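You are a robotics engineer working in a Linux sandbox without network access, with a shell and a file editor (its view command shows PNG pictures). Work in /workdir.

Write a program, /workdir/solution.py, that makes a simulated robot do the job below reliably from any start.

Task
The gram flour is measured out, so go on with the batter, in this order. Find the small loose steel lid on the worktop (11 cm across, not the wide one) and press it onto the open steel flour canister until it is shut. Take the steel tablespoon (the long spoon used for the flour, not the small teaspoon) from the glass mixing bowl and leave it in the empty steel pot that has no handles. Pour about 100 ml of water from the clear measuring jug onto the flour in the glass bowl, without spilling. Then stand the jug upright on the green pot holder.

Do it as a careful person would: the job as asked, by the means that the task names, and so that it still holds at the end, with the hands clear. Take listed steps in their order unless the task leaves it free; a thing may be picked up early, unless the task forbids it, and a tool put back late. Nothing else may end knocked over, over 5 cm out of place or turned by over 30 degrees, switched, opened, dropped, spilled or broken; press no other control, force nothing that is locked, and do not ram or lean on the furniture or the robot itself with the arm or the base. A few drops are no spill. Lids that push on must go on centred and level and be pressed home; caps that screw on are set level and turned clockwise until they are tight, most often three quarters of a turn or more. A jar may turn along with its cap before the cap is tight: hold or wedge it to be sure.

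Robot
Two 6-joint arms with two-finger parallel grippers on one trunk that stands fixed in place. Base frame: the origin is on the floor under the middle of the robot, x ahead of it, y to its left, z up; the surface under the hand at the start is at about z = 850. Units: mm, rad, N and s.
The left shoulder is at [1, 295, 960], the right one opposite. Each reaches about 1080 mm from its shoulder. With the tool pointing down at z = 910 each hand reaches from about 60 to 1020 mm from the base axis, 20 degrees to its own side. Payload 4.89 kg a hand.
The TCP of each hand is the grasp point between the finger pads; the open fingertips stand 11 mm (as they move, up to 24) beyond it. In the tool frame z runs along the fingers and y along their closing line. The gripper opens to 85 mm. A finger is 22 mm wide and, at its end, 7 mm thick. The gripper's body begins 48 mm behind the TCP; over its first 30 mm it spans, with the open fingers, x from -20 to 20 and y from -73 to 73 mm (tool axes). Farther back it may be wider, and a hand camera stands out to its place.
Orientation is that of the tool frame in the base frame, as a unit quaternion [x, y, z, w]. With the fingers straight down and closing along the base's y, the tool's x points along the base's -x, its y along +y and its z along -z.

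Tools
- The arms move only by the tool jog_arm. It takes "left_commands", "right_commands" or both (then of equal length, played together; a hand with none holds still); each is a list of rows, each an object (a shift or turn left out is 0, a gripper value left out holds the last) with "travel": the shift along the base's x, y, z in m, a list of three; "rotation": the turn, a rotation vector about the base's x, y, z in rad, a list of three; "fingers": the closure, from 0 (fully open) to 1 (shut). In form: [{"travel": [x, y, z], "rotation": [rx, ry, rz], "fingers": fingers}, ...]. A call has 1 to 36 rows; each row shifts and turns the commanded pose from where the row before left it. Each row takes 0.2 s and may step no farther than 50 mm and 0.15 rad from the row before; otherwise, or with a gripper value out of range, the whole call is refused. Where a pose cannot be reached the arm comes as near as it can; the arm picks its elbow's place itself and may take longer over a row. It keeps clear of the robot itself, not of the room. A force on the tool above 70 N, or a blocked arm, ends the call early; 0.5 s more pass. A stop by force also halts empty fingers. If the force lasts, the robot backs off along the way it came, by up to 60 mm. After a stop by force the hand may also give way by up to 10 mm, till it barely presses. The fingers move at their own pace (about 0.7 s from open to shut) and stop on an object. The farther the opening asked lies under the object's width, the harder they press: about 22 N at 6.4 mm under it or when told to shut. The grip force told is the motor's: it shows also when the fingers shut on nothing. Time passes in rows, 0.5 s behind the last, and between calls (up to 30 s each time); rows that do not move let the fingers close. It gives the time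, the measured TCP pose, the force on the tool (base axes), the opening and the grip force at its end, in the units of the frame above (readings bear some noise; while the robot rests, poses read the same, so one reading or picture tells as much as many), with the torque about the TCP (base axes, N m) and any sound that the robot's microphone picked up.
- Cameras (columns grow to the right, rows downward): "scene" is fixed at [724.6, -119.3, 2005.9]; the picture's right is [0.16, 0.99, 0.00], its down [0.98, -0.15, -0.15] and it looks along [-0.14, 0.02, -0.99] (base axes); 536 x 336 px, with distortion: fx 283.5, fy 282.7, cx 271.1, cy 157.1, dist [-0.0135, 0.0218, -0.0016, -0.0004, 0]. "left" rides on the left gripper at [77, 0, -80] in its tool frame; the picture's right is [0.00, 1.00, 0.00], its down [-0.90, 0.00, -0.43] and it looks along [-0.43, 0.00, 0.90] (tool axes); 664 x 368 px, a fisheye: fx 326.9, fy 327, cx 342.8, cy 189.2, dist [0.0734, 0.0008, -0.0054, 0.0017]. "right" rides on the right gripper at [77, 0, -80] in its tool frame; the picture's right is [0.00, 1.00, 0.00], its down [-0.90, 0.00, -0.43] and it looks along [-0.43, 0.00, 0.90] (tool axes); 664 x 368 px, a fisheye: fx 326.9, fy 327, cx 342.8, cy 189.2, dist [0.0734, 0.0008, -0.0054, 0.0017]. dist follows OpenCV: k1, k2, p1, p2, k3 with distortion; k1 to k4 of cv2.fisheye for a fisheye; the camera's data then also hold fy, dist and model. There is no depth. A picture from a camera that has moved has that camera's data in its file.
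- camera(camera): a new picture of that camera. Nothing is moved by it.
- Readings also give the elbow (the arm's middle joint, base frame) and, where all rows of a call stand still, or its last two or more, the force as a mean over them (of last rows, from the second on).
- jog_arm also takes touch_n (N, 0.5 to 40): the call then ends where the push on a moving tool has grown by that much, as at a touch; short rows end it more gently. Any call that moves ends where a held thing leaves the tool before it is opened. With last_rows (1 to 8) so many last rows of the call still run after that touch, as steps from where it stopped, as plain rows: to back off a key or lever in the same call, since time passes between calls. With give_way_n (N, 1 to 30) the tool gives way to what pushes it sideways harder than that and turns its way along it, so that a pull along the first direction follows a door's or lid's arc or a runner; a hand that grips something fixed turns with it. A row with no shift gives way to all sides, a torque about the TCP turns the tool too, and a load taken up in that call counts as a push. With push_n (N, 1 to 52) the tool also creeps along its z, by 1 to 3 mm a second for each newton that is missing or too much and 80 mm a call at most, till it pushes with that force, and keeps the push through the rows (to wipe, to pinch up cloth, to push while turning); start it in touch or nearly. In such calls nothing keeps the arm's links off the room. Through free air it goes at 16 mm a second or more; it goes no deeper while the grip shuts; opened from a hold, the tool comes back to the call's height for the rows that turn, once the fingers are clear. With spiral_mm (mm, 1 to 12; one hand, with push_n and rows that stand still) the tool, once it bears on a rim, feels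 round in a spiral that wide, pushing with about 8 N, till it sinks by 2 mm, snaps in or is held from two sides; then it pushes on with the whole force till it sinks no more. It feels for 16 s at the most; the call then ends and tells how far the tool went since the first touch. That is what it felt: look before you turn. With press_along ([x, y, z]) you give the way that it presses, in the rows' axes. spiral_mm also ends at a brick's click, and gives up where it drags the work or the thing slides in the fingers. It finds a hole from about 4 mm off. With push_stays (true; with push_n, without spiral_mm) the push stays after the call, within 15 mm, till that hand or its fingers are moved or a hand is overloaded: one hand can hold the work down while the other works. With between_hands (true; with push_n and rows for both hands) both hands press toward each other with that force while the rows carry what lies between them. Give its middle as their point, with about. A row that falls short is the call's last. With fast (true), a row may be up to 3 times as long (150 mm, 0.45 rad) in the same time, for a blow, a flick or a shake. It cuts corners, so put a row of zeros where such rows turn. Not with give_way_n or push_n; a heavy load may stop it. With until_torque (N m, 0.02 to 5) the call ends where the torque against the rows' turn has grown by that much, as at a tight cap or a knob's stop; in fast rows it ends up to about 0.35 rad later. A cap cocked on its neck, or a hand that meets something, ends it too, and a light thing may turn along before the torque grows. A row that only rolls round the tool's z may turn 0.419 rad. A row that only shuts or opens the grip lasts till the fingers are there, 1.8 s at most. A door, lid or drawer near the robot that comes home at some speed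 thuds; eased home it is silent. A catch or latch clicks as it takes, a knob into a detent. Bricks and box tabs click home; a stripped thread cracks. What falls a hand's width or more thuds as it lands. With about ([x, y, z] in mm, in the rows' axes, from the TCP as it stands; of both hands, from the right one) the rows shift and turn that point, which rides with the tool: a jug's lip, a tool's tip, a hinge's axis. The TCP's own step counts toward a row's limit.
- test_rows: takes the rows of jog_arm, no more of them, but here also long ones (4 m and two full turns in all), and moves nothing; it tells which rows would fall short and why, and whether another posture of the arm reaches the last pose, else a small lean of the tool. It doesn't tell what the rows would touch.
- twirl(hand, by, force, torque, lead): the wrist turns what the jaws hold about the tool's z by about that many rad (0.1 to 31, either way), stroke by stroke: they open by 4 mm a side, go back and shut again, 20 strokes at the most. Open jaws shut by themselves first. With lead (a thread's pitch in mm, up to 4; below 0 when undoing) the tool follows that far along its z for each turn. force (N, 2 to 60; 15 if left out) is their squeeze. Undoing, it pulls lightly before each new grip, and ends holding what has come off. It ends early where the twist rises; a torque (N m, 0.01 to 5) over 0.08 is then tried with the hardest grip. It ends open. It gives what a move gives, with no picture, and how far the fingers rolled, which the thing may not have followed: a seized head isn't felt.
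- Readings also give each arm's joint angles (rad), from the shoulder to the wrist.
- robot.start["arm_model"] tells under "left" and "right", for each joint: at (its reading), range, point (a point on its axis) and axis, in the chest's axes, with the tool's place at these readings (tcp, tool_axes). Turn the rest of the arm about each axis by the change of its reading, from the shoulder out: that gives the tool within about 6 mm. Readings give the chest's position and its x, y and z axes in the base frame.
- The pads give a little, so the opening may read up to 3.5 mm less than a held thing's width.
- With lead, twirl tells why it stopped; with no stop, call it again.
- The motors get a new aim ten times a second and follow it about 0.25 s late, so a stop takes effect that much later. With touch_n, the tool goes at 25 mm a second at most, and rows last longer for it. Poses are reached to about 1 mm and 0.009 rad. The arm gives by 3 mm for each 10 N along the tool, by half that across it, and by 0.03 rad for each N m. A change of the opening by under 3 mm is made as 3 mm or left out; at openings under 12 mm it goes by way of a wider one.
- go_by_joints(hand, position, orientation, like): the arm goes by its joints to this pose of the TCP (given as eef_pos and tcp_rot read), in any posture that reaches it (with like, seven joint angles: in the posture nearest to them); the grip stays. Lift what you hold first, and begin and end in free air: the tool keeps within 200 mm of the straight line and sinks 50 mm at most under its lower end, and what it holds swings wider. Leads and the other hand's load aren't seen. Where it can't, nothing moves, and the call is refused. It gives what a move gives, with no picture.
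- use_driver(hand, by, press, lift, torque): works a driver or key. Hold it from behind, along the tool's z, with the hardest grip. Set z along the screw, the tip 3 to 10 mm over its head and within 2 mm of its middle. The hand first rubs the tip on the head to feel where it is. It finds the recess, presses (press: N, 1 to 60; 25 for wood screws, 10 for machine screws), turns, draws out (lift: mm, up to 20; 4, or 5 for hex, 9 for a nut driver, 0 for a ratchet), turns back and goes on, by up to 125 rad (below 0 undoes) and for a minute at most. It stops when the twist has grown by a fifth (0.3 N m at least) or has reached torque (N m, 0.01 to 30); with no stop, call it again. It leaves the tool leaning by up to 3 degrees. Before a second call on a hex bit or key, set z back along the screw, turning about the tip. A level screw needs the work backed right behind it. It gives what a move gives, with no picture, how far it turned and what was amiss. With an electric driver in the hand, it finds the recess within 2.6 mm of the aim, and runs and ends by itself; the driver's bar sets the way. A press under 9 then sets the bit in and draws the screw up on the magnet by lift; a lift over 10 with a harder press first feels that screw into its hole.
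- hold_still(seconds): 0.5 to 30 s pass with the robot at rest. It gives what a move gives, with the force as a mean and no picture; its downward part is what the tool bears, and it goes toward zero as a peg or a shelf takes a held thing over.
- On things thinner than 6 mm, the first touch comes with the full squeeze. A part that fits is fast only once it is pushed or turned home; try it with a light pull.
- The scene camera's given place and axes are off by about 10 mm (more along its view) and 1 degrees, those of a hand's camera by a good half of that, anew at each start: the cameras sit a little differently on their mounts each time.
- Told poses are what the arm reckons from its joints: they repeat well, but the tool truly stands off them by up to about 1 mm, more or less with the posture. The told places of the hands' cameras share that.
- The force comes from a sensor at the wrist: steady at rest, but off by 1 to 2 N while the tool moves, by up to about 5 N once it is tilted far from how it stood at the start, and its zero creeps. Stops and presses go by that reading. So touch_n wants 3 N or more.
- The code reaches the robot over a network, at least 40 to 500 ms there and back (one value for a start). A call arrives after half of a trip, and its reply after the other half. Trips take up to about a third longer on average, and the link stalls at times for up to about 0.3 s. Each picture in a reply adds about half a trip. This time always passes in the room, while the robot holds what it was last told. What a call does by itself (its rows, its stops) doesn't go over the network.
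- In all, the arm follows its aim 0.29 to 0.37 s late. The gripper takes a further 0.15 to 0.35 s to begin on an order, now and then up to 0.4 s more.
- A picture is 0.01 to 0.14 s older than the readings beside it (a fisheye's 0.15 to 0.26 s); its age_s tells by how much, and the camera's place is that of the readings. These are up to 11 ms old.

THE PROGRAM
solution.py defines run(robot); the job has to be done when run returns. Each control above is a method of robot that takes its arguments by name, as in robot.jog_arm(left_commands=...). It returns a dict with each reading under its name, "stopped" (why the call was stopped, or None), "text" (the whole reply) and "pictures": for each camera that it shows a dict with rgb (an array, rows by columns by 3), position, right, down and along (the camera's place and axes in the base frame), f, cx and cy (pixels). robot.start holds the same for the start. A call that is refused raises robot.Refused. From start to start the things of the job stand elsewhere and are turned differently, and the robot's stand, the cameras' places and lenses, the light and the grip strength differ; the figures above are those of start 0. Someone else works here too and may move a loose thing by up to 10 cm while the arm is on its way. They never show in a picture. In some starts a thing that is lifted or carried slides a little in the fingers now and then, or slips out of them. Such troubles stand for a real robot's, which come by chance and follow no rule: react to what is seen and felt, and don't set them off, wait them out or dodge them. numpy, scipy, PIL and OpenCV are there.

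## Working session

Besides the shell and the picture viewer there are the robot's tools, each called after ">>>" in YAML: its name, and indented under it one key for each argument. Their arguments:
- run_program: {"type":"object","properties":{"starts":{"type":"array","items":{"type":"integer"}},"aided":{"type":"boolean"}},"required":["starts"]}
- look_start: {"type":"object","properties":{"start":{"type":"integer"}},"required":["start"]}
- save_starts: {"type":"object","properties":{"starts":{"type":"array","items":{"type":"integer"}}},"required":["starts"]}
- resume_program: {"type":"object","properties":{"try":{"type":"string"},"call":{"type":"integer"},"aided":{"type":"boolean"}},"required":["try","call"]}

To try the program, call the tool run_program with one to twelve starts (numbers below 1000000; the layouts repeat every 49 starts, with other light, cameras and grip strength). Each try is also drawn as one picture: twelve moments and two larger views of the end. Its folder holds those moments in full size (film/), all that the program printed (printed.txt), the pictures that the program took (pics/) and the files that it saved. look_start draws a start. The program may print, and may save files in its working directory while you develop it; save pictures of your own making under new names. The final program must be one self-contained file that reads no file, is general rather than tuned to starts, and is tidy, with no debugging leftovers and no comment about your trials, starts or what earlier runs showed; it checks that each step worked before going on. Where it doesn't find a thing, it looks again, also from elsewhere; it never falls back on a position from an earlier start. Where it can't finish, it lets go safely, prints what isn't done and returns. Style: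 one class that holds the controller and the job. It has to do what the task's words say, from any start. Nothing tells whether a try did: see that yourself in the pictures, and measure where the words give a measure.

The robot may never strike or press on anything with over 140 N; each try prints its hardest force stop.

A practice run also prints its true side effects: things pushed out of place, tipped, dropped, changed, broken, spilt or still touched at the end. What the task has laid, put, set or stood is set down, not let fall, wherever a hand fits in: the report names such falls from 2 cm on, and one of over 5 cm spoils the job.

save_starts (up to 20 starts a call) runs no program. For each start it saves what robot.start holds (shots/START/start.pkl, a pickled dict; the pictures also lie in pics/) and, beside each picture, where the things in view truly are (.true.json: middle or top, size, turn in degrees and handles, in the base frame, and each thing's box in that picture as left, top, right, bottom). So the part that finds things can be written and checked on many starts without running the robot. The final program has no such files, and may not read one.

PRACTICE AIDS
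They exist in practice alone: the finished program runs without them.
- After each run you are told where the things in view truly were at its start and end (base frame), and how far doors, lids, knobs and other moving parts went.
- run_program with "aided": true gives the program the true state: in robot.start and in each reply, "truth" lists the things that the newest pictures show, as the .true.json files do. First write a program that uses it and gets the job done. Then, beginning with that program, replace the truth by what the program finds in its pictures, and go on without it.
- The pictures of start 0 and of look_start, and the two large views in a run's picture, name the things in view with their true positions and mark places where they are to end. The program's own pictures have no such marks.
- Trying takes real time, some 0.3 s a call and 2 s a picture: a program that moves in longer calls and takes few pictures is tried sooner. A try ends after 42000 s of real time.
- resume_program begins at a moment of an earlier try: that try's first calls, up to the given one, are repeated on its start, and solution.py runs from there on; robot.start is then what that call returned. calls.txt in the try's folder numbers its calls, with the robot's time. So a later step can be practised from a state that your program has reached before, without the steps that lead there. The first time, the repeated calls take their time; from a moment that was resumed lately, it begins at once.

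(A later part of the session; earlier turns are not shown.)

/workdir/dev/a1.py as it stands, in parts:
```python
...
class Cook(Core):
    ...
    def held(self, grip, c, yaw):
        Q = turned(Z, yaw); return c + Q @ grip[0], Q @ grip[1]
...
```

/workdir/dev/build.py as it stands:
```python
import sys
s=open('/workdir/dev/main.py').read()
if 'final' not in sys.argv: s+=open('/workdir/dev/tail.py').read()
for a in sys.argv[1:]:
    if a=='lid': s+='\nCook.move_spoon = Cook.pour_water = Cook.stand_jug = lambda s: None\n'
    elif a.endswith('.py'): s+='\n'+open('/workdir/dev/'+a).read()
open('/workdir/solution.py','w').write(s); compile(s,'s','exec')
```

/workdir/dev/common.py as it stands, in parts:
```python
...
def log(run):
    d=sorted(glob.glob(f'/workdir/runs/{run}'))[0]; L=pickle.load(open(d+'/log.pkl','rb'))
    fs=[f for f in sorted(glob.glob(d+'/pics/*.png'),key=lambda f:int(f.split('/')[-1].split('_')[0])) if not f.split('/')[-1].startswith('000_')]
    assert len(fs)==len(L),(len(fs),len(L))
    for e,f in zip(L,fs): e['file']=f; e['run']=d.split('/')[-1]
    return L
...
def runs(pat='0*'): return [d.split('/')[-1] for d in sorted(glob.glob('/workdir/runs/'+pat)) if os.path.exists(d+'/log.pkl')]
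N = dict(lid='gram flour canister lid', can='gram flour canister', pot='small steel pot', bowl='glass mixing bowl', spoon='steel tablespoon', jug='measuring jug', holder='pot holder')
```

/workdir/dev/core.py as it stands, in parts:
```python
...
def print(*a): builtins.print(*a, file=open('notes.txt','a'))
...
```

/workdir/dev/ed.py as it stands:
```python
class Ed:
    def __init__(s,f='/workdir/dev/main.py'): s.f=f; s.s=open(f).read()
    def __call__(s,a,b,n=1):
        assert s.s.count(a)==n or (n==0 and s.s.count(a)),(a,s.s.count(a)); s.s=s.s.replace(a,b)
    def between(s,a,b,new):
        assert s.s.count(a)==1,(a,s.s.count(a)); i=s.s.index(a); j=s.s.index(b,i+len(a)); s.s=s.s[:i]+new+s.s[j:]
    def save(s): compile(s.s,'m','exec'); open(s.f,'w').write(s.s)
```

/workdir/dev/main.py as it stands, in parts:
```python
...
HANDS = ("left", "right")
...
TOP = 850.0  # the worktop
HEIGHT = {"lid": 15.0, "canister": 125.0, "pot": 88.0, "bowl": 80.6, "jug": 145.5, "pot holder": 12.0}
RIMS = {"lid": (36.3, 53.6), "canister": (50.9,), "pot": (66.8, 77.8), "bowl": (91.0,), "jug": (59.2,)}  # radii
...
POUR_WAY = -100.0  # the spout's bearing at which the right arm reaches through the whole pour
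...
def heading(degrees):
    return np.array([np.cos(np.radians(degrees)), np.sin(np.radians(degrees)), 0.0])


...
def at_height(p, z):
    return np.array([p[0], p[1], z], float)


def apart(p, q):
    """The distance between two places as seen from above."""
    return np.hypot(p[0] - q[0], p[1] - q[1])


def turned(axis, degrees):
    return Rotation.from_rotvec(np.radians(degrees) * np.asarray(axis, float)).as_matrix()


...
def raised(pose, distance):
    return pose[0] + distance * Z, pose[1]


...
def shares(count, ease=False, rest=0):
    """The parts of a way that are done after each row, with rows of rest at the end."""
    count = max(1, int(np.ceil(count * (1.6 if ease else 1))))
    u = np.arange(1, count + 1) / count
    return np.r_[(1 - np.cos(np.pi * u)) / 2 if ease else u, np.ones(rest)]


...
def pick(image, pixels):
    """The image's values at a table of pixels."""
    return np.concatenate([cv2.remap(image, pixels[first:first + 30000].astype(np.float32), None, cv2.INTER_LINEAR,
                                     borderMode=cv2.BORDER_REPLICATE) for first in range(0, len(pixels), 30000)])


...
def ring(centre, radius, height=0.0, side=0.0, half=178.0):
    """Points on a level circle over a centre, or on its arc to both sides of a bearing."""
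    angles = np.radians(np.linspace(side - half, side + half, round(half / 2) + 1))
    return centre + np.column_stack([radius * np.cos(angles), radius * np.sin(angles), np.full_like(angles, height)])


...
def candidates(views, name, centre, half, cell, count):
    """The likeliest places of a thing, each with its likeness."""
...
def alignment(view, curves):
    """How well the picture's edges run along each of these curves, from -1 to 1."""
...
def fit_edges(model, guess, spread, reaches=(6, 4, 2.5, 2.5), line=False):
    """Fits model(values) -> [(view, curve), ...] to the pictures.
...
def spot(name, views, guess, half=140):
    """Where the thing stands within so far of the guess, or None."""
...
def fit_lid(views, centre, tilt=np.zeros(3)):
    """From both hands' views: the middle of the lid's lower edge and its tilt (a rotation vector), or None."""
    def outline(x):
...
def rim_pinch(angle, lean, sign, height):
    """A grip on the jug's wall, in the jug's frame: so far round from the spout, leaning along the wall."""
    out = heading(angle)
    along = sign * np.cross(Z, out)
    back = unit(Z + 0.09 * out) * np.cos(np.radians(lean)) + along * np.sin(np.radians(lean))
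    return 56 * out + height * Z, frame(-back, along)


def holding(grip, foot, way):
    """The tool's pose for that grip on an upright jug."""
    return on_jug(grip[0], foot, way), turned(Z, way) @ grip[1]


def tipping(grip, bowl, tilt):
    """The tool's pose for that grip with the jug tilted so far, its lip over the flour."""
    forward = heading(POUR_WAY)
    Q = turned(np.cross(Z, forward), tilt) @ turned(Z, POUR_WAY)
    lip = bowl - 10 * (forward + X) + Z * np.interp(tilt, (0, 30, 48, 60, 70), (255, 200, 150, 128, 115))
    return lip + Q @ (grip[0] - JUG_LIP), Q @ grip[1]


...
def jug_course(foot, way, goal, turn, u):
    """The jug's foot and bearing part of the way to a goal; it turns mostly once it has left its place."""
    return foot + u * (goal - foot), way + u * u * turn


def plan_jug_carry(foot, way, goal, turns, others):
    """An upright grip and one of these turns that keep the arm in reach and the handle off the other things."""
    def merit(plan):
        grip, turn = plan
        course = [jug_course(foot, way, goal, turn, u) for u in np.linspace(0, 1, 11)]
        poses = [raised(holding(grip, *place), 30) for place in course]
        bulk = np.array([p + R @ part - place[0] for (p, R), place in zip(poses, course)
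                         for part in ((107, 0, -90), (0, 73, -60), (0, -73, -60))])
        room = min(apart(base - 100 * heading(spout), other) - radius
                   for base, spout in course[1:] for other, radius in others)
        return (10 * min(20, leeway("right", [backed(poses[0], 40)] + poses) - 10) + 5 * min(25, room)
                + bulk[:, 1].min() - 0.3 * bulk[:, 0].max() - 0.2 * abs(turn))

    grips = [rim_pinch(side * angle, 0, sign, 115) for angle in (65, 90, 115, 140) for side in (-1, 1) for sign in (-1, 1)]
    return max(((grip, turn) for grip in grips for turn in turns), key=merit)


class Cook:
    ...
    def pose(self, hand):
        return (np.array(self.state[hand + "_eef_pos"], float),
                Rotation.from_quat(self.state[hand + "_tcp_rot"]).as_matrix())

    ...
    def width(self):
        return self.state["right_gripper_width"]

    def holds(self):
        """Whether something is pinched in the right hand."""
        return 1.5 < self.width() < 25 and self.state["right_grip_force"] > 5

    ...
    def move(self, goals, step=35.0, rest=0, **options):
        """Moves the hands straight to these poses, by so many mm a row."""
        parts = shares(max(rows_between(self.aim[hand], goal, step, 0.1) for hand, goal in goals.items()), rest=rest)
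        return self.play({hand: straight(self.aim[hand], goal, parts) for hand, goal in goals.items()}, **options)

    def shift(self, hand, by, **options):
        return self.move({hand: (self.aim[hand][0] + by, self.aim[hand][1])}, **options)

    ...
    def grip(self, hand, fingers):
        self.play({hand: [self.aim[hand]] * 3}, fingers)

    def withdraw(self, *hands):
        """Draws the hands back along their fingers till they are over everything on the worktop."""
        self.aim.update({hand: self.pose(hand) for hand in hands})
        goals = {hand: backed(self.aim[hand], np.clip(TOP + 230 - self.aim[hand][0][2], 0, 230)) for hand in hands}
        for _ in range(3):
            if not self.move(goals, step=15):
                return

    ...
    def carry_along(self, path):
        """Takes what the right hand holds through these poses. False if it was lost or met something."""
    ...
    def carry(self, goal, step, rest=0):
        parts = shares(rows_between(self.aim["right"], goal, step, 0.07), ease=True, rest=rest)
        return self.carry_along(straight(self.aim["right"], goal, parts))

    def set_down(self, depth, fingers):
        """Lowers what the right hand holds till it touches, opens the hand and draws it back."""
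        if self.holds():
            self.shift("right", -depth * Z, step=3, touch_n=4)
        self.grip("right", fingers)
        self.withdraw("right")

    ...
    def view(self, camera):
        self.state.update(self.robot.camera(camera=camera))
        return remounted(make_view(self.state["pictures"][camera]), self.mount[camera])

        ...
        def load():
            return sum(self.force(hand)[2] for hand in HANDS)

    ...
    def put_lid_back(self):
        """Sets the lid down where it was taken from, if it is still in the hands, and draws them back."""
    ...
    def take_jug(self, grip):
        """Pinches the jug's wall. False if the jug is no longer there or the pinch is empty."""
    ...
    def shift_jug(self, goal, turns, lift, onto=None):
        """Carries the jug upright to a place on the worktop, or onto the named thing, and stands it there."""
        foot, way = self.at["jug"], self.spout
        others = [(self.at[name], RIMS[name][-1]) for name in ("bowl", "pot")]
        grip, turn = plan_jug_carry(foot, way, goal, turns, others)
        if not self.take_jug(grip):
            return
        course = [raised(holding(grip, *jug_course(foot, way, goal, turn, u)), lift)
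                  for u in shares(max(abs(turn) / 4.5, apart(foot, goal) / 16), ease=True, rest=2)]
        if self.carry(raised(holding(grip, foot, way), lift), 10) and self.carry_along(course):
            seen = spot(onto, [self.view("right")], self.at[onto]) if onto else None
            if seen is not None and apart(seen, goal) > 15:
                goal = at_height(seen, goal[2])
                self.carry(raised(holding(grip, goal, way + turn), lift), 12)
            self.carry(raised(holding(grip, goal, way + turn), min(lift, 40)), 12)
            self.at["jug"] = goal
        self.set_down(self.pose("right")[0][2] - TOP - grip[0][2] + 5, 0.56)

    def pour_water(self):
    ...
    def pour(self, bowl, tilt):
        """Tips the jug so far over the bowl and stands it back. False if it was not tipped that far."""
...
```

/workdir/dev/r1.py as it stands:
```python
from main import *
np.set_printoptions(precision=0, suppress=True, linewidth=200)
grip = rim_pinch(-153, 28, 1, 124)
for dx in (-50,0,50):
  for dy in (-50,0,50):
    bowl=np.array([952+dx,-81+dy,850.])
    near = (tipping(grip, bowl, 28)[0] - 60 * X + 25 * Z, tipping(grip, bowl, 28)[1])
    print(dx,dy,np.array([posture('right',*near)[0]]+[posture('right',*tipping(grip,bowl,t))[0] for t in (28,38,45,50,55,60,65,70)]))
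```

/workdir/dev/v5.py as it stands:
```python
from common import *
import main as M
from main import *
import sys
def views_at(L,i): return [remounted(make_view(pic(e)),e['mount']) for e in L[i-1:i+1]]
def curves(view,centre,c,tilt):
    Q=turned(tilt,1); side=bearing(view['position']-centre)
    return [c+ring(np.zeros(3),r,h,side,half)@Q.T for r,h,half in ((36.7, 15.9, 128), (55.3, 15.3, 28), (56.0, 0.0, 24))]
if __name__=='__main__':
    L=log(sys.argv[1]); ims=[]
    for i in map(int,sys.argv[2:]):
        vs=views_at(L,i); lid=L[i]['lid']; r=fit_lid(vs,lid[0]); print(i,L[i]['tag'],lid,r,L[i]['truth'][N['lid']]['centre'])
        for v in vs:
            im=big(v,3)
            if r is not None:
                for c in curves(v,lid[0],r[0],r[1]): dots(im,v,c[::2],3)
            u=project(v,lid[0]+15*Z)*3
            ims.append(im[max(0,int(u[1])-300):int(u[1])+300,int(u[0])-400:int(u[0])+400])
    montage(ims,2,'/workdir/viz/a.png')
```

```bash
cd /workdir/dev; python3 - <<'E'
import pickle,numpy as np
np.set_printoptions(precision=1,suppress=True,linewidth=200)
R=pickle.load(open('v7.pkl','rb'))
A=[]
for r,i,tag,lid,tc,tt,F in R:
    T=np.array(tc)-[0,0,9]; x,q,s,g,x0=F[1]; e=x[:3]-T
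    if np.hypot(*e[:2])>2.3 or abs(e[2])>1.8 or q<.56: print(r,i,tag[-12:],'T-aim',T-lid[0],'t',tt,'err',e,'tilt',x[3:],'q%.2f s%.2f g%.2f'%(q,s,g))
    if 'aim_lid' in tag: A.append(np.r_[e,T-lid[0]])
A=np.array(A); print(A.mean(0),A.std(0))
E
```

```text
029_start34 22 take_lid T-aim [-0.3  1.   1. ] t 0 err [ 0.6  1.2 -0.1] tilt [ 0.3 -0.2 -0.6] q0.55 s0.47 g0.50
029_start37 36 take_lid T-aim [-0.7 -0.7  1. ] t 1 err [-2.4  0.6  1.2] tilt [ 0.2  0.6 -0.7] q0.66 s0.51 g0.50
029_start37 48 take_lid T-aim [0.3 0.4 0. ] t 1 err [-2.8  0.8  1.2] tilt [ 0.2  0.6 -0.9] q0.61 s0.50 g0.50
029_start37 52 seat_lid T-aim [-0.8  1.2  3. ] t 0 err [-3.2 -0.2  0.8] tilt [0.3 1.1 0. ] q0.62 s0.43 g0.43
029_start41 26 seat_lid T-aim [-0.1  1.4  1.6] t 0 err [-1.9  2.   0.4] tilt [0.6 1.1 1.3] q0.74 s0.49 g0.42
029_start5 22 take_lid T-aim [-0.4 -0.   0. ] t 1 err [ 2.1 -1.8  0.7] tilt [-0.5  0.4 -0.3] q0.70 s0.51 g0.51
029_start5 26 seat_lid T-aim [-0.3  0.4  1.6] t 0 err [2.9 0.1 0.5] tilt [-0.2 -0.6  0.2] q0.65 s0.46 g0.46
028_start40 22 take_lid T-aim [-0.1  0.1  0. ] t 0 err [-1.2 -1.1  1.7] tilt [-0.5 -0.   0.6] q0.55 s0.48 g0.48
028_start40 26  T-aim [-1.1  0.3  0.6] t 1 err [-0.5 -1.   1.1] tilt [-0.4 -0.3  0.6] q0.55 s0.43 g0.42
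028_start40 34  T-aim [-1.7  1.4  0.3] t 0 err [-0.1 -2.1  1.3] tilt [-0.5 -0.3  0.4] q0.55 s0.43 g0.43
028_start40 38  T-aim [-0.3  0.4 -0. ] t 0 err [-0.9 -0.6  1.6] tilt [0.  0.1 0.4] q0.54 s0.44 g0.43
028_start40 46  T-aim [-0.6 -0.   0.9] t 1 err [-0.5 -1.2  1.2] tilt [-0.   0.5  0.4] q0.56 s0.43 g0.43
028_start47 30 aim_lid T-aim [-0.3 -0.   1. ] t 2 err [ 2.2 -0.9  0.3] tilt [0.8 0.  0.2] q0.62 s0.41 g0.41
028_start47 38 aim_lid T-aim [-1.4  0.7 -1. ] t 0 err [ 2.3 -0.5  0.8] tilt [ 0.1 -0.9  0.2] q0.64 s0.42 g0.43
028_start9 40 aim_lid T-aim [ 0.5  1.5 -1. ] t 2 err [2.7 0.3 1.2] tilt [-0.3 -0.3  0.6] q0.69 s0.44 g0.42
028_start9 46  T-aim [1.5 1.  1. ] t 2 err [2.3 1.  1.1] tilt [-0.5 -0.8  0.6] q0.66 s0.46 g0.45
028_start9 48 put_lid_back T-aim [1.5 1.  0. ] t 1 err [2.4 0.9 0.7] tilt [-0.4 -0.8  0.7] q0.65 s0.35 g0.33
024_start16 22 take_lid T-aim [-0.5  0.7  0. ] t 1 err [ 4.1 -1.1  1. ] tilt [-0.3 -1.1 -1.1] q0.58 s0.49 g0.46
024_start16 24 _lid/aim_lid T-aim [-0.7  0.5  0. ] t 1 err [ 3.1 -1.2  1.7] tilt [-0.7 -1.6 -0.8] q0.63 s0.44 g0.39
024_start16 26 seat_lid T-aim [-1.1  1.   0. ] t 1 err [ 3.1 -0.5  0.8] tilt [ 0.7 -0.3 -0.9] q0.61 s0.45 g0.43
024_start21 22 take_lid T-aim [-0.5  0.3  0. ] t 1 err [-2.2  0.1  2. ] tilt [0.2 1.  0.6] q0.66 s0.54 g0.51
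024_start21 26 seat_lid T-aim [-0.1  1.4  6. ] t 6 err [ 3.  -1.9 -6.2] tilt [0.5 0.9 0.6] q0.55 s0.35 g0.33
024_start21 30 seat_lid T-aim [-1.8  0.   5. ] t 7 err [ 4.8 -2.2 -5.5] tilt [-0.4 -0.7  0.7] q0.50 s0.33 g0.34
024_start21 44 take_lid T-aim [-0.7  0.6  0. ] t 0 err [-1.1 -1.1  1.9] tilt [-0.2  1.2  0.4] q0.70 s0.53 g0.49
024_start21 48 seat_lid T-aim [-1.7  0.5  5. ] t 5 err [-1.   0.1 -9.1] tilt [0.7 1.6 0.2] q0.49 s0.31 g0.29
024_start21 54 seat_lid T-aim [-1.   1.1  6. ] t 7 err [ 3.6 -3.5 -5.8] tilt [-1.2 -0.3  0.2] q0.48 s0.33 g0.34
024_start21 72 seat_lid T-aim [-0.9  0.3  0. ] t 1 err [ 0.4 -0.3  1.8] tilt [0.9 0.2 0.5] q0.68 s0.44 g0.40
024_start23 22 take_lid T-aim [-0.6  1.5  1. ] t 0 err [ 2.1 -0.7  0.5] tilt [-0.4 -0.5 -0. ] q0.56 s0.51 g0.49
[ 0.1 -0.2  0.8 -0.5  0.7  0.4] [1.  0.9 0.5 0.9 0.7 0.8]
```

```bash
cd /workdir/dev; cp main.py main_029.py; python3 - <<'E'
from ed import Ed
rep=Ed()
rep('''    gain = 1 / (du * du + dv * dv + 0.008 ** 2)
    midtone''','''
    def edges(least):
        gain = 1 / (du * du + dv * dv + least ** 2)
        return cv2.GaussianBlur(np.dstack([(du * du - dv * dv) * gain, 2 * du * dv * gain]), (0, 0), 1.2)

    midtone''')
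rep('''                grain=cv2.GaussianBlur(np.dstack([(du * du - dv * dv) * gain, 2 * du * dv * gain]), (0, 0), 1.2),
''','''                edges=edges(0.008), sharp_edges=edges(0.1 * (grey + 0.15)),
''')
rep('''def alignment(view, curves):''','''def alignment(view, curves, edges="edges"):''')
rep('''    grain = pick(view["grain"], pixels)''','''    grain = pick(view[edges], pixels)''')
rep.between('''    fits = [fit_edges(outline, np.r_[centre + dz''','''def handle_outline''','''    shifts = np.mgrid[-4:4.1, -4:4.1, -7:7.1:0.7].reshape(3, -1).T
    guesses = []
    for lean in [np.zeros(3)] + [5 * heading(side) for side in range(0, 360, 60)]:
        guess = np.r_[centre, (tilt + lean)[:2], 0]
        score = sum(alignment(view, curve + shifts[:, None], "sharp_edges") for view, curve in outline(guess))
        guesses.append((score.max(), np.r_[centre + shifts[score.argmax()], guess[3:]]))
    values, quality = fit_edges(outline, max(guesses, key=lambda guess: guess[0])[1], (2, 2, 2, 2, 2, 1), (3, 2.5, 2.5))
    return (values[:3], at_height(values[3:5], 0)) if quality > 0.48 else None


''')
rep.save()
E
sed -n '/^def fit_lid/,/^def handle_outline/p' main.py
cat > v8.py <<'E'
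from common import *
import main
from main import *
from v5 import views_at
from multiprocessing import Pool
import time
Q=[]
_f=main.fit_edges
def fe(*a,**k):
    r=_f(*a,**k); Q.append(r[1]); return r
main.fit_edges=fe
def job(r):
    L=log(r); res=[]
    for i,e in enumerate(L):
        if i and e['cam']=='right' and L[i-1]['cam']=='left' and e['lid'] is not None and e['read']['time_s']-L[i-1]['read']['time_s']<1:
            t=e['truth'][N['lid']]; tilt=e['lid'][1]*np.cross(Z,heading(e['sides']['right'])); V=views_at(L,i)
            t0=time.process_time(); f=fit_lid(V,e['lid'][0],tilt); q=Q[-1]; dt=time.process_time()-t0
            can=None
            if 'aim_lid' in e['tag']:
                can=fit_edges(lambda x: [(view, ring(at_height(x, TOP), RIMS["canister"][0], HEIGHT["canister"], side, 124)) for view, side in zip(V, (e['sides'][hand] for hand in HANDS))],e['at']['canister'][:2], (5, 5), line=True)[0]-e['truth'][N['can']]['centre'][:2]
            res.append((r,i,e['tag'],e['lid'],np.array(t['centre'])-[0,0,9],t['tilt'],f,q,can,dt))
    return res
if __name__=='__main__':
    with Pool(2) as p: R=sum(p.map(job,runs('029*')+runs('028*')+runs('027*')+runs('024*')+runs('025*')),[])
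    pickle.dump(R,open('v8.pkl','wb')); print(len(R),np.mean([x[-1] for x in R]))
    np.set_printoptions(precision=1)
    for r,i,tag,lid,T,tt,f,q,can,dt in R:
        if f is None: print(r,i,tag[-10:],T-lid[0],tt,'None %.2f'%q); continue
        e=f[0]-T
        if np.hypot(*e[:2])>3 or abs(e[2])>2 or q<.53 or tt>3 or np.linalg.norm(f[1])>2.3: print(r,i,tag[-10:],T-lid[0],tt,'err',e,f[1][:2],'%.2f'%q)
    for w in (0,.25,.5,.75,1):
        E=np.array([can-w*(f[0]-T)[:2]-(1-w)*(lid[0]-T)[:2] for r,i,tag,lid,T,tt,f,q,can,dt in R if can is not None and f is not None and np.linalg.norm(can)<5 and np.linalg.norm(lid[0]-T)<5])
        print(w,len(E),E.mean(0),E.std(0),np.percentile(np.hypot(*E.T),[50,90,100]))
E
time python3 v8.py
```

```text
def fit_lid(views, centre, tilt=np.zeros(3)):
    """From both hands' views: the middle of the lid's lower edge and its tilt (a rotation vector), or None."""
    def outline(x):
        Q = turned(at_height(x[3:5], 0), 1)
        curves = []
        for view in views:
            side = bearing(view["position"] - centre)
            middle = x[:3] + x[5] * heading(side + 90)  # the two cameras may disagree a little sideways
            curves += [(view, middle + ring(np.zeros(3), radius, height, side, half) @ Q.T)
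                       for radius, height, half in ((36.7, 15.9, 128), (55.3, 15.3, 28), (56.0, 0.0, 24))]
        return curves

    shifts = np.mgrid[-4:4.1, -4:4.1, -7:7.1:0.7].reshape(3, -1).T
    guesses = []
    for lean in [np.zeros(3)] + [5 * heading(side) for side in range(0, 360, 60)]:
        guess = np.r_[centre, (tilt + lean)[:2], 0]
        score = sum(alignment(view, curve + shifts[:, None], "sharp_edges") for view, curve in outline(guess))
        guesses.append((score.max(), np.r_[centre + shifts[score.argmax()], guess[3:]]))
    values, quality = fit_edges(outline, max(guesses, key=lambda guess: guess[0])[1], (2, 2, 2, 2, 2, 1), (3, 2.5, 2.5))
    return (values[:3], at_height(values[3:5], 0)) if quality > 0.48 else None


def handle_outline(tip, way, pitch, half_width=9.2):
273 0.2544098018608058
029_start37 52 seat_lid [-0.8  1.2  3. ] 0 err [-3.2 -0.2  0.8] [0.3 1.1] 0.62
027_start15 40 aim_lid [-2.5 -0.9 -2. ] 4 err [ 3.3 -1.2  0.6] [-0.6  0.7] 0.68
027_start15 48 t_lid_back [1.1 1.5 0.2] 2 err [ 2.1 -2.2  0.7] [-0.7  0. ] 0.73
027_start9 26  [-0.7  1.5 -0.1] 12 err [1.3 2.1 1.7] [  4.6 -11.3] 0.65
027_start9 32  [-1.3  2.5  2.7] 11 err [2.3 1.4 1.1] [  5.4 -10.6] 0.67
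027_start9 34 aim_lid [0.7 2.5 3. ] 3 err [-0.5  1.4  0.8] [ 2.1 -1.2] 0.70
027_start9 36 t_lid_back [0.7 2.5 3. ] 3 err [-0.3  1.5  0.8] [ 2.1 -1.3] 0.70
027_start9 60 aim_lid [0.  0.5 0. ] 3 err [-0.4  0.9  1. ] [-1.   2.3] 0.76
024_start16 22 take_lid [-0.5  0.7  0. ] 1 err [ 2.9 -1.1  1.2] [-1.   0.5] 0.58
024_start16 26 seat_lid [-1.1  1.   0. ] 1 err [ 3.3 -0.7  0.8] [ 0.6 -0.4] 0.61
024_start21 26 seat_lid [-0.1  1.4  6. ] 6 err [ 0.6 -2.   0.4] [-2.8 -5. ] 0.59
024_start21 30 seat_lid [-1.8  0.   5. ] 7 err [-2.   1.5  1.4] [-1.8 -3.8] 0.54
024_start21 48 seat_lid [-1.7  0.5  5. ] 5 None 0.47
024_start21 54 seat_lid [-1.   1.1  6. ] 7 err [-2.  -2.7 -8.1] [-3.   3.6] 0.48
025_start33 30 aim_lid [-1.5  1.9  2. ] 3 err [ 0.1 -0.   0.8] [-3.2 -1.6] 0.72
025_start33 32 aim_lid [-1.2  2.1  2. ] 3 err [0.3 0.2 0.5] [-2.8 -2.1] 0.71
025_start9 55 aim_lid [ 2.  -0.4  1. ] 2 err [0.3 1.2 0.8] [-0.3 -2.8] 0.67
025_start9 65 t_lid_back [-10.5 -47.2   2. ] 2 None 0.23
0 122 [-0.6  0.9] [1.3 1.2] [1.8 2.9 4.5]
0.25 122 [-0.6  0.8] [1.1 1. ] [1.6 2.5 4.4]
0.5 122 [-0.6  0.7] [1.  0.8] [1.3 2.3 4.4]
0.75 122 [-0.6  0.5] [0.9 0.7] [1.2 2.1 4.4]
1 122 [-0.6  0.4] [1.  0.7] [1.2 2.  4.6]
real	0m53.886s
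user	1m37.682s
sys	0m0.384s
```

```bash
cd /workdir/dev; python3 - <<'E'
from ed import Ed
rep=Ed()
rep('if quality > 0.48 else None','if quality > 0.51 else None')
rep('''    """The tool's pose for that grip with the jug tilted so far, its lip over the flour."""
    forward = heading(POUR_WAY)
    Q = turned(np.cross(Z, forward), tilt) @ turned(Z, POUR_WAY)
    lip = bowl - 10 * (forward + X) + Z * np.interp(tilt, (0, 30, 48, 60, 70), (255, 200, 150, 128, 115))
''','''    """The tool's pose for that grip with the jug tilted so far; its lip is over the flour before any water runs."""
    forward = heading(POUR_WAY)
    Q = turned(np.cross(Z, forward), tilt) @ turned(Z, POUR_WAY)
    short, height = (np.interp(tilt, (28, 38, 48, 60, 70), values)
                     for values in ((70, 35, 10, 10, 10), (228, 185, 150, 128, 115)))
    lip = bowl - 10 * forward - short * X + height * Z
''')
rep('rim_pinch(side * angle, 0, sign, 115)','rim_pinch(side * angle, 0, sign, 110)')
rep('''        if self.holds():
            self.shift("right", -depth * Z, step=3, touch_n=4)
        self.grip("right", fingers)
''','''        low = raised(self.aim["right"], -depth)
        for _ in range(touches):
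            if self.holds():
                self.move({"right": low}, step=3, touch_n=4)
        self.grip("right", fingers)
''')
rep('def set_down(self, depth, fingers):','def set_down(self, depth, fingers, touches=1):')
rep('''        self.set_down(self.pose("right")[0][2] - TOP - grip[0][2] + 5, 0.56)
''','''        self.set_down(self.pose("right")[0][2] - goal_z - grip[0][2] + 2, 0.56, touches=2)
''')
rep.save()
E
grep -n "def shift_jug" -A22 main.py
```

```text
1087:    def shift_jug(self, goal, turns, lift, onto=None):
1088-        """Carries the jug upright to a place on the worktop, or onto the named thing, and stands it there."""
1089-        foot, way = self.at["jug"], self.spout
1090-        others = [(self.at[name], RIMS[name][-1]) for name in ("bowl", "pot")]
1091-        grip, turn = plan_jug_carry(foot, way, goal, turns, others)
1092-        if not self.take_jug(grip):
1093-            return
1094-        course = [raised(holding(grip, *jug_course(foot, way, goal, turn, u)), lift)
1095-                  for u in shares(max(abs(turn) / 4.5, apart(foot, goal) / 16), ease=True, rest=2)]
1096-        if self.carry(raised(holding(grip, foot, way), lift), 10) and self.carry_along(course):
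1097-            seen = spot(onto, [self.view("right")], self.at[onto]) if onto else None
1098-            if seen is not None and apart(seen, goal) > 15:
1099-                goal = at_height(seen, goal[2])
1100-                self.carry(raised(holding(grip, goal, way + turn), lift), 12)
1101-            self.carry(raised(holding(grip, goal, way + turn), min(lift, 40)), 12)
1102-            self.at["jug"] = goal
1103-        self.set_down(self.pose("right")[0][2] - goal_z - grip[0][2] + 2, 0.56, touches=2)
1104-
1105-    def pour_water(self):
1106-        """Brings the jug to where the arm can pour from, then pours in goes and reads the level after each."""
1107-        bowl = self.find("bowl", "right")
1108-        full, meant, extra = None, None, 0.0
1109-        for _ in range(10):
```

```bash
cd /workdir/dev; python3 - <<'E'
from ed import Ed
rep=Ed()
rep.between('''    def set_down(self''','''    # Looking''','''    def set_down(self, height, fingers, touches=1):
        """Lowers the right hand toward that height till what it holds touches, then opens it and draws it back."""
        low = (at_height(self.aim["right"][0], height), self.aim["right"][1])
        for _ in range(touches):
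            if not (self.holds() and self.move({"right": low}, step=3, touch_n=4)):
                break
        self.grip("right", fingers)
        self.withdraw("right")

    def let_go(self):
        """Puts down whatever is still held."""
        if self.lid is not None:
            self.put_lid_back()
        elif self.holds():
            self.set_down(TOP + 25, 0.5)

''')
rep('self.set_down(80, 0.5)','self.set_down(over[0][2] - 195, 0.5)')
rep('''        self.spout = 0.0
''','''        self.spout = 0.0  # the bearing of the jug's spout
        self.pinch = 0.0  # the opening at which the fingers closed on the jug's wall
''')
rep('''            self.grip("right", 1.0)
            if self.holds():
                return True
''','''            self.grip("right", 1.0)
            self.pinch = self.width()
            if self.holds():
                return True
''')
rep.between('''    def shift_jug(self''','''    def pour_water''','''    def slack(self):
        """How much thinner the pinch has got, as it does when the jug's curved wall slides off the pads."""
        return max(self.pinch - self.width(), 0.0)

    def carry_jug(self, pose, step, rest=0):
        """False if the jug did not get there, or has slid too far to go on with it."""
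        return self.carry(pose, step, rest) and self.slack() < SLACK

    def shift_jug(self, goal, turns, lift, onto=None):
        """Carries the jug upright to a place on the worktop, or onto the named thing, and stands it there."""
        foot, way = self.at["jug"], self.spout
        others = [(self.at[name], RIMS[name][-1]) for name in ("bowl", "pot")]
        grip, turn = plan_jug_carry(foot, way, goal, turns, others)
        if not self.take_jug(grip):
            return
        course = [raised(holding(grip, *jug_course(foot, way, goal, turn, u)), lift)
                  for u in shares(max(abs(turn) / 4.5, apart(foot, goal) / 16), ease=True, rest=2)]
        if self.carry_jug(raised(holding(grip, foot, way), lift), 10) and self.carry_along(course):
            seen = spot(onto, [self.view("right")], self.at[onto]) if onto else None
            if seen is not None and apart(seen, goal) > 15:
                goal = at_height(seen, goal[2])
                self.carry(raised(holding(grip, goal, way + turn), lift), 12)
            if lift > 45:
                self.carry(raised(holding(grip, goal, way + turn), 45), 12)
            self.at["jug"] = goal
        self.set_down(self.at["jug"][2] + grip[0][2] - 3, 0.56, touches=2)

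''')
rep.between('''    def pour(self, bowl''','''    def stand_jug''','''    def pour(self, bowl, tilt):
        """Tips the jug so far over the bowl and stands it back. False if it was not tipped that far."""
        grip = rim_pinch(-153, 28, 1, 117)
        if not self.take_jug(grip):
            return False
        standing = holding(grip, self.at["jug"], self.spout)
        way = []

        def reach(pose, step, rest=0):
            way.append(pose)
            return self.carry_jug(pose, step, rest)

        def bowl_in_place():
            score, seen = candidates([self.view("right")], "bowl", bowl, 120, 1.25, 1)[0]
            return score > 1.1 and apart(seen, bowl) < 22

        tipped = (reach(raised(standing, 115), 12) and reach(tipping(grip, bowl, 28), 16, rest=2) and bowl_in_place()
                  and reach(tipping(grip, bowl, 38), 16) and reach(tipping(grip, bowl, 48), 8, rest=1))
        if tipped:
            tilt -= 0.5 * self.slack()  # a jug that has slid hangs steeper
            tipped = self.carry_along([tipping(grip, bowl, 48 + u * (tilt - 48)) for u in shares(2 * (tilt - 48), rest=15)])
        elif way:
            way = way[:-1] or way
        for pose in way[::-1]:
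            if self.holds():
                self.carry(raised(pose, 0 if self.slack() < SLACK else 35), 16)
        if self.holds() and self.slack() < SLACK:
            self.carry(raised(standing, 45), 16)
        self.set_down(standing[0][2] - 3, 0.62, touches=2)
        return tipped

''')
rep('''POUR_ML = 100.0
''','''POUR_ML = 100.0
SLACK = 1.5  # a pinch on the jug that has thinned by this much is no longer safe
''')
rep.save()
E
sed -n '/    def pour(self/,/def stand_jug/p' main.py; python3 r1.py
```

```text
    def pour(self, bowl, tilt):
        """Tips the jug so far over the bowl and stands it back. False if it was not tipped that far."""
        grip = rim_pinch(-153, 28, 1, 117)
        if not self.take_jug(grip):
            return False
        standing = holding(grip, self.at["jug"], self.spout)
        way = []

        def reach(pose, step, rest=0):
            way.append(pose)
            return self.carry_jug(pose, step, rest)

        def bowl_in_place():
            score, seen = candidates([self.view("right")], "bowl", bowl, 120, 1.25, 1)[0]
            return score > 1.1 and apart(seen, bowl) < 22

        tipped = (reach(raised(standing, 115), 12) and reach(tipping(grip, bowl, 28), 16, rest=2) and bowl_in_place()
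                  and reach(tipping(grip, bowl, 38), 16) and reach(tipping(grip, bowl, 48), 8, rest=1))
        if tipped:
            tilt -= 0.5 * self.slack()  # a jug that has slid hangs steeper
            tipped = self.carry_along([tipping(grip, bowl, 48 + u * (tilt - 48)) for u in shares(2 * (tilt - 48), rest=15)])
        elif way:
            way = way[:-1] or way
        for pose in way[::-1]:
            if self.holds():
                self.carry(raised(pose, 0 if self.slack() < SLACK else 35), 16)
        if self.holds() and self.slack() < SLACK:
            self.carry(raised(standing, 45), 16)
        self.set_down(standing[0][2] - 3, 0.62, touches=2)
        return tipped

    def stand_jug(self):
-50 -50 [637. 676. 675. 673. 671. 665. 661. 660. 661.]
-50 0 [661. 699. 695. 693. 691. 684. 679. 677. 678.]
-50 50 [687. 724. 719. 716. 712. 705. 700. 697. 697.]
0 -50 [678. 719. 719. 720. 718. 713. 709. 709. 711.]
0 0 [700. 740. 739. 738. 736. 730. 726. 725. 726.]
0 50 [725. 764. 762. 760. 757. 751. 746. 744. 743.]
50 -50 [720. 762. 765. 766. 765. 760. 758. 757. 760.]
50 0 [741. 782. 784. 784. 783. 777. 774. 773. 774.]
50 50 [765. 805. 805. 804. 802. 796. 792. 790. 791.]
```

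```bash
cd /workdir/dev; python3 - <<'E'
from ed import Ed
rep=Ed()
rep('''        elif way:
            way = way[:-1] or way
''','''        else:
            way.pop()
''')
rep.save()
E
python3 build.py
```

```text
(no output)
```

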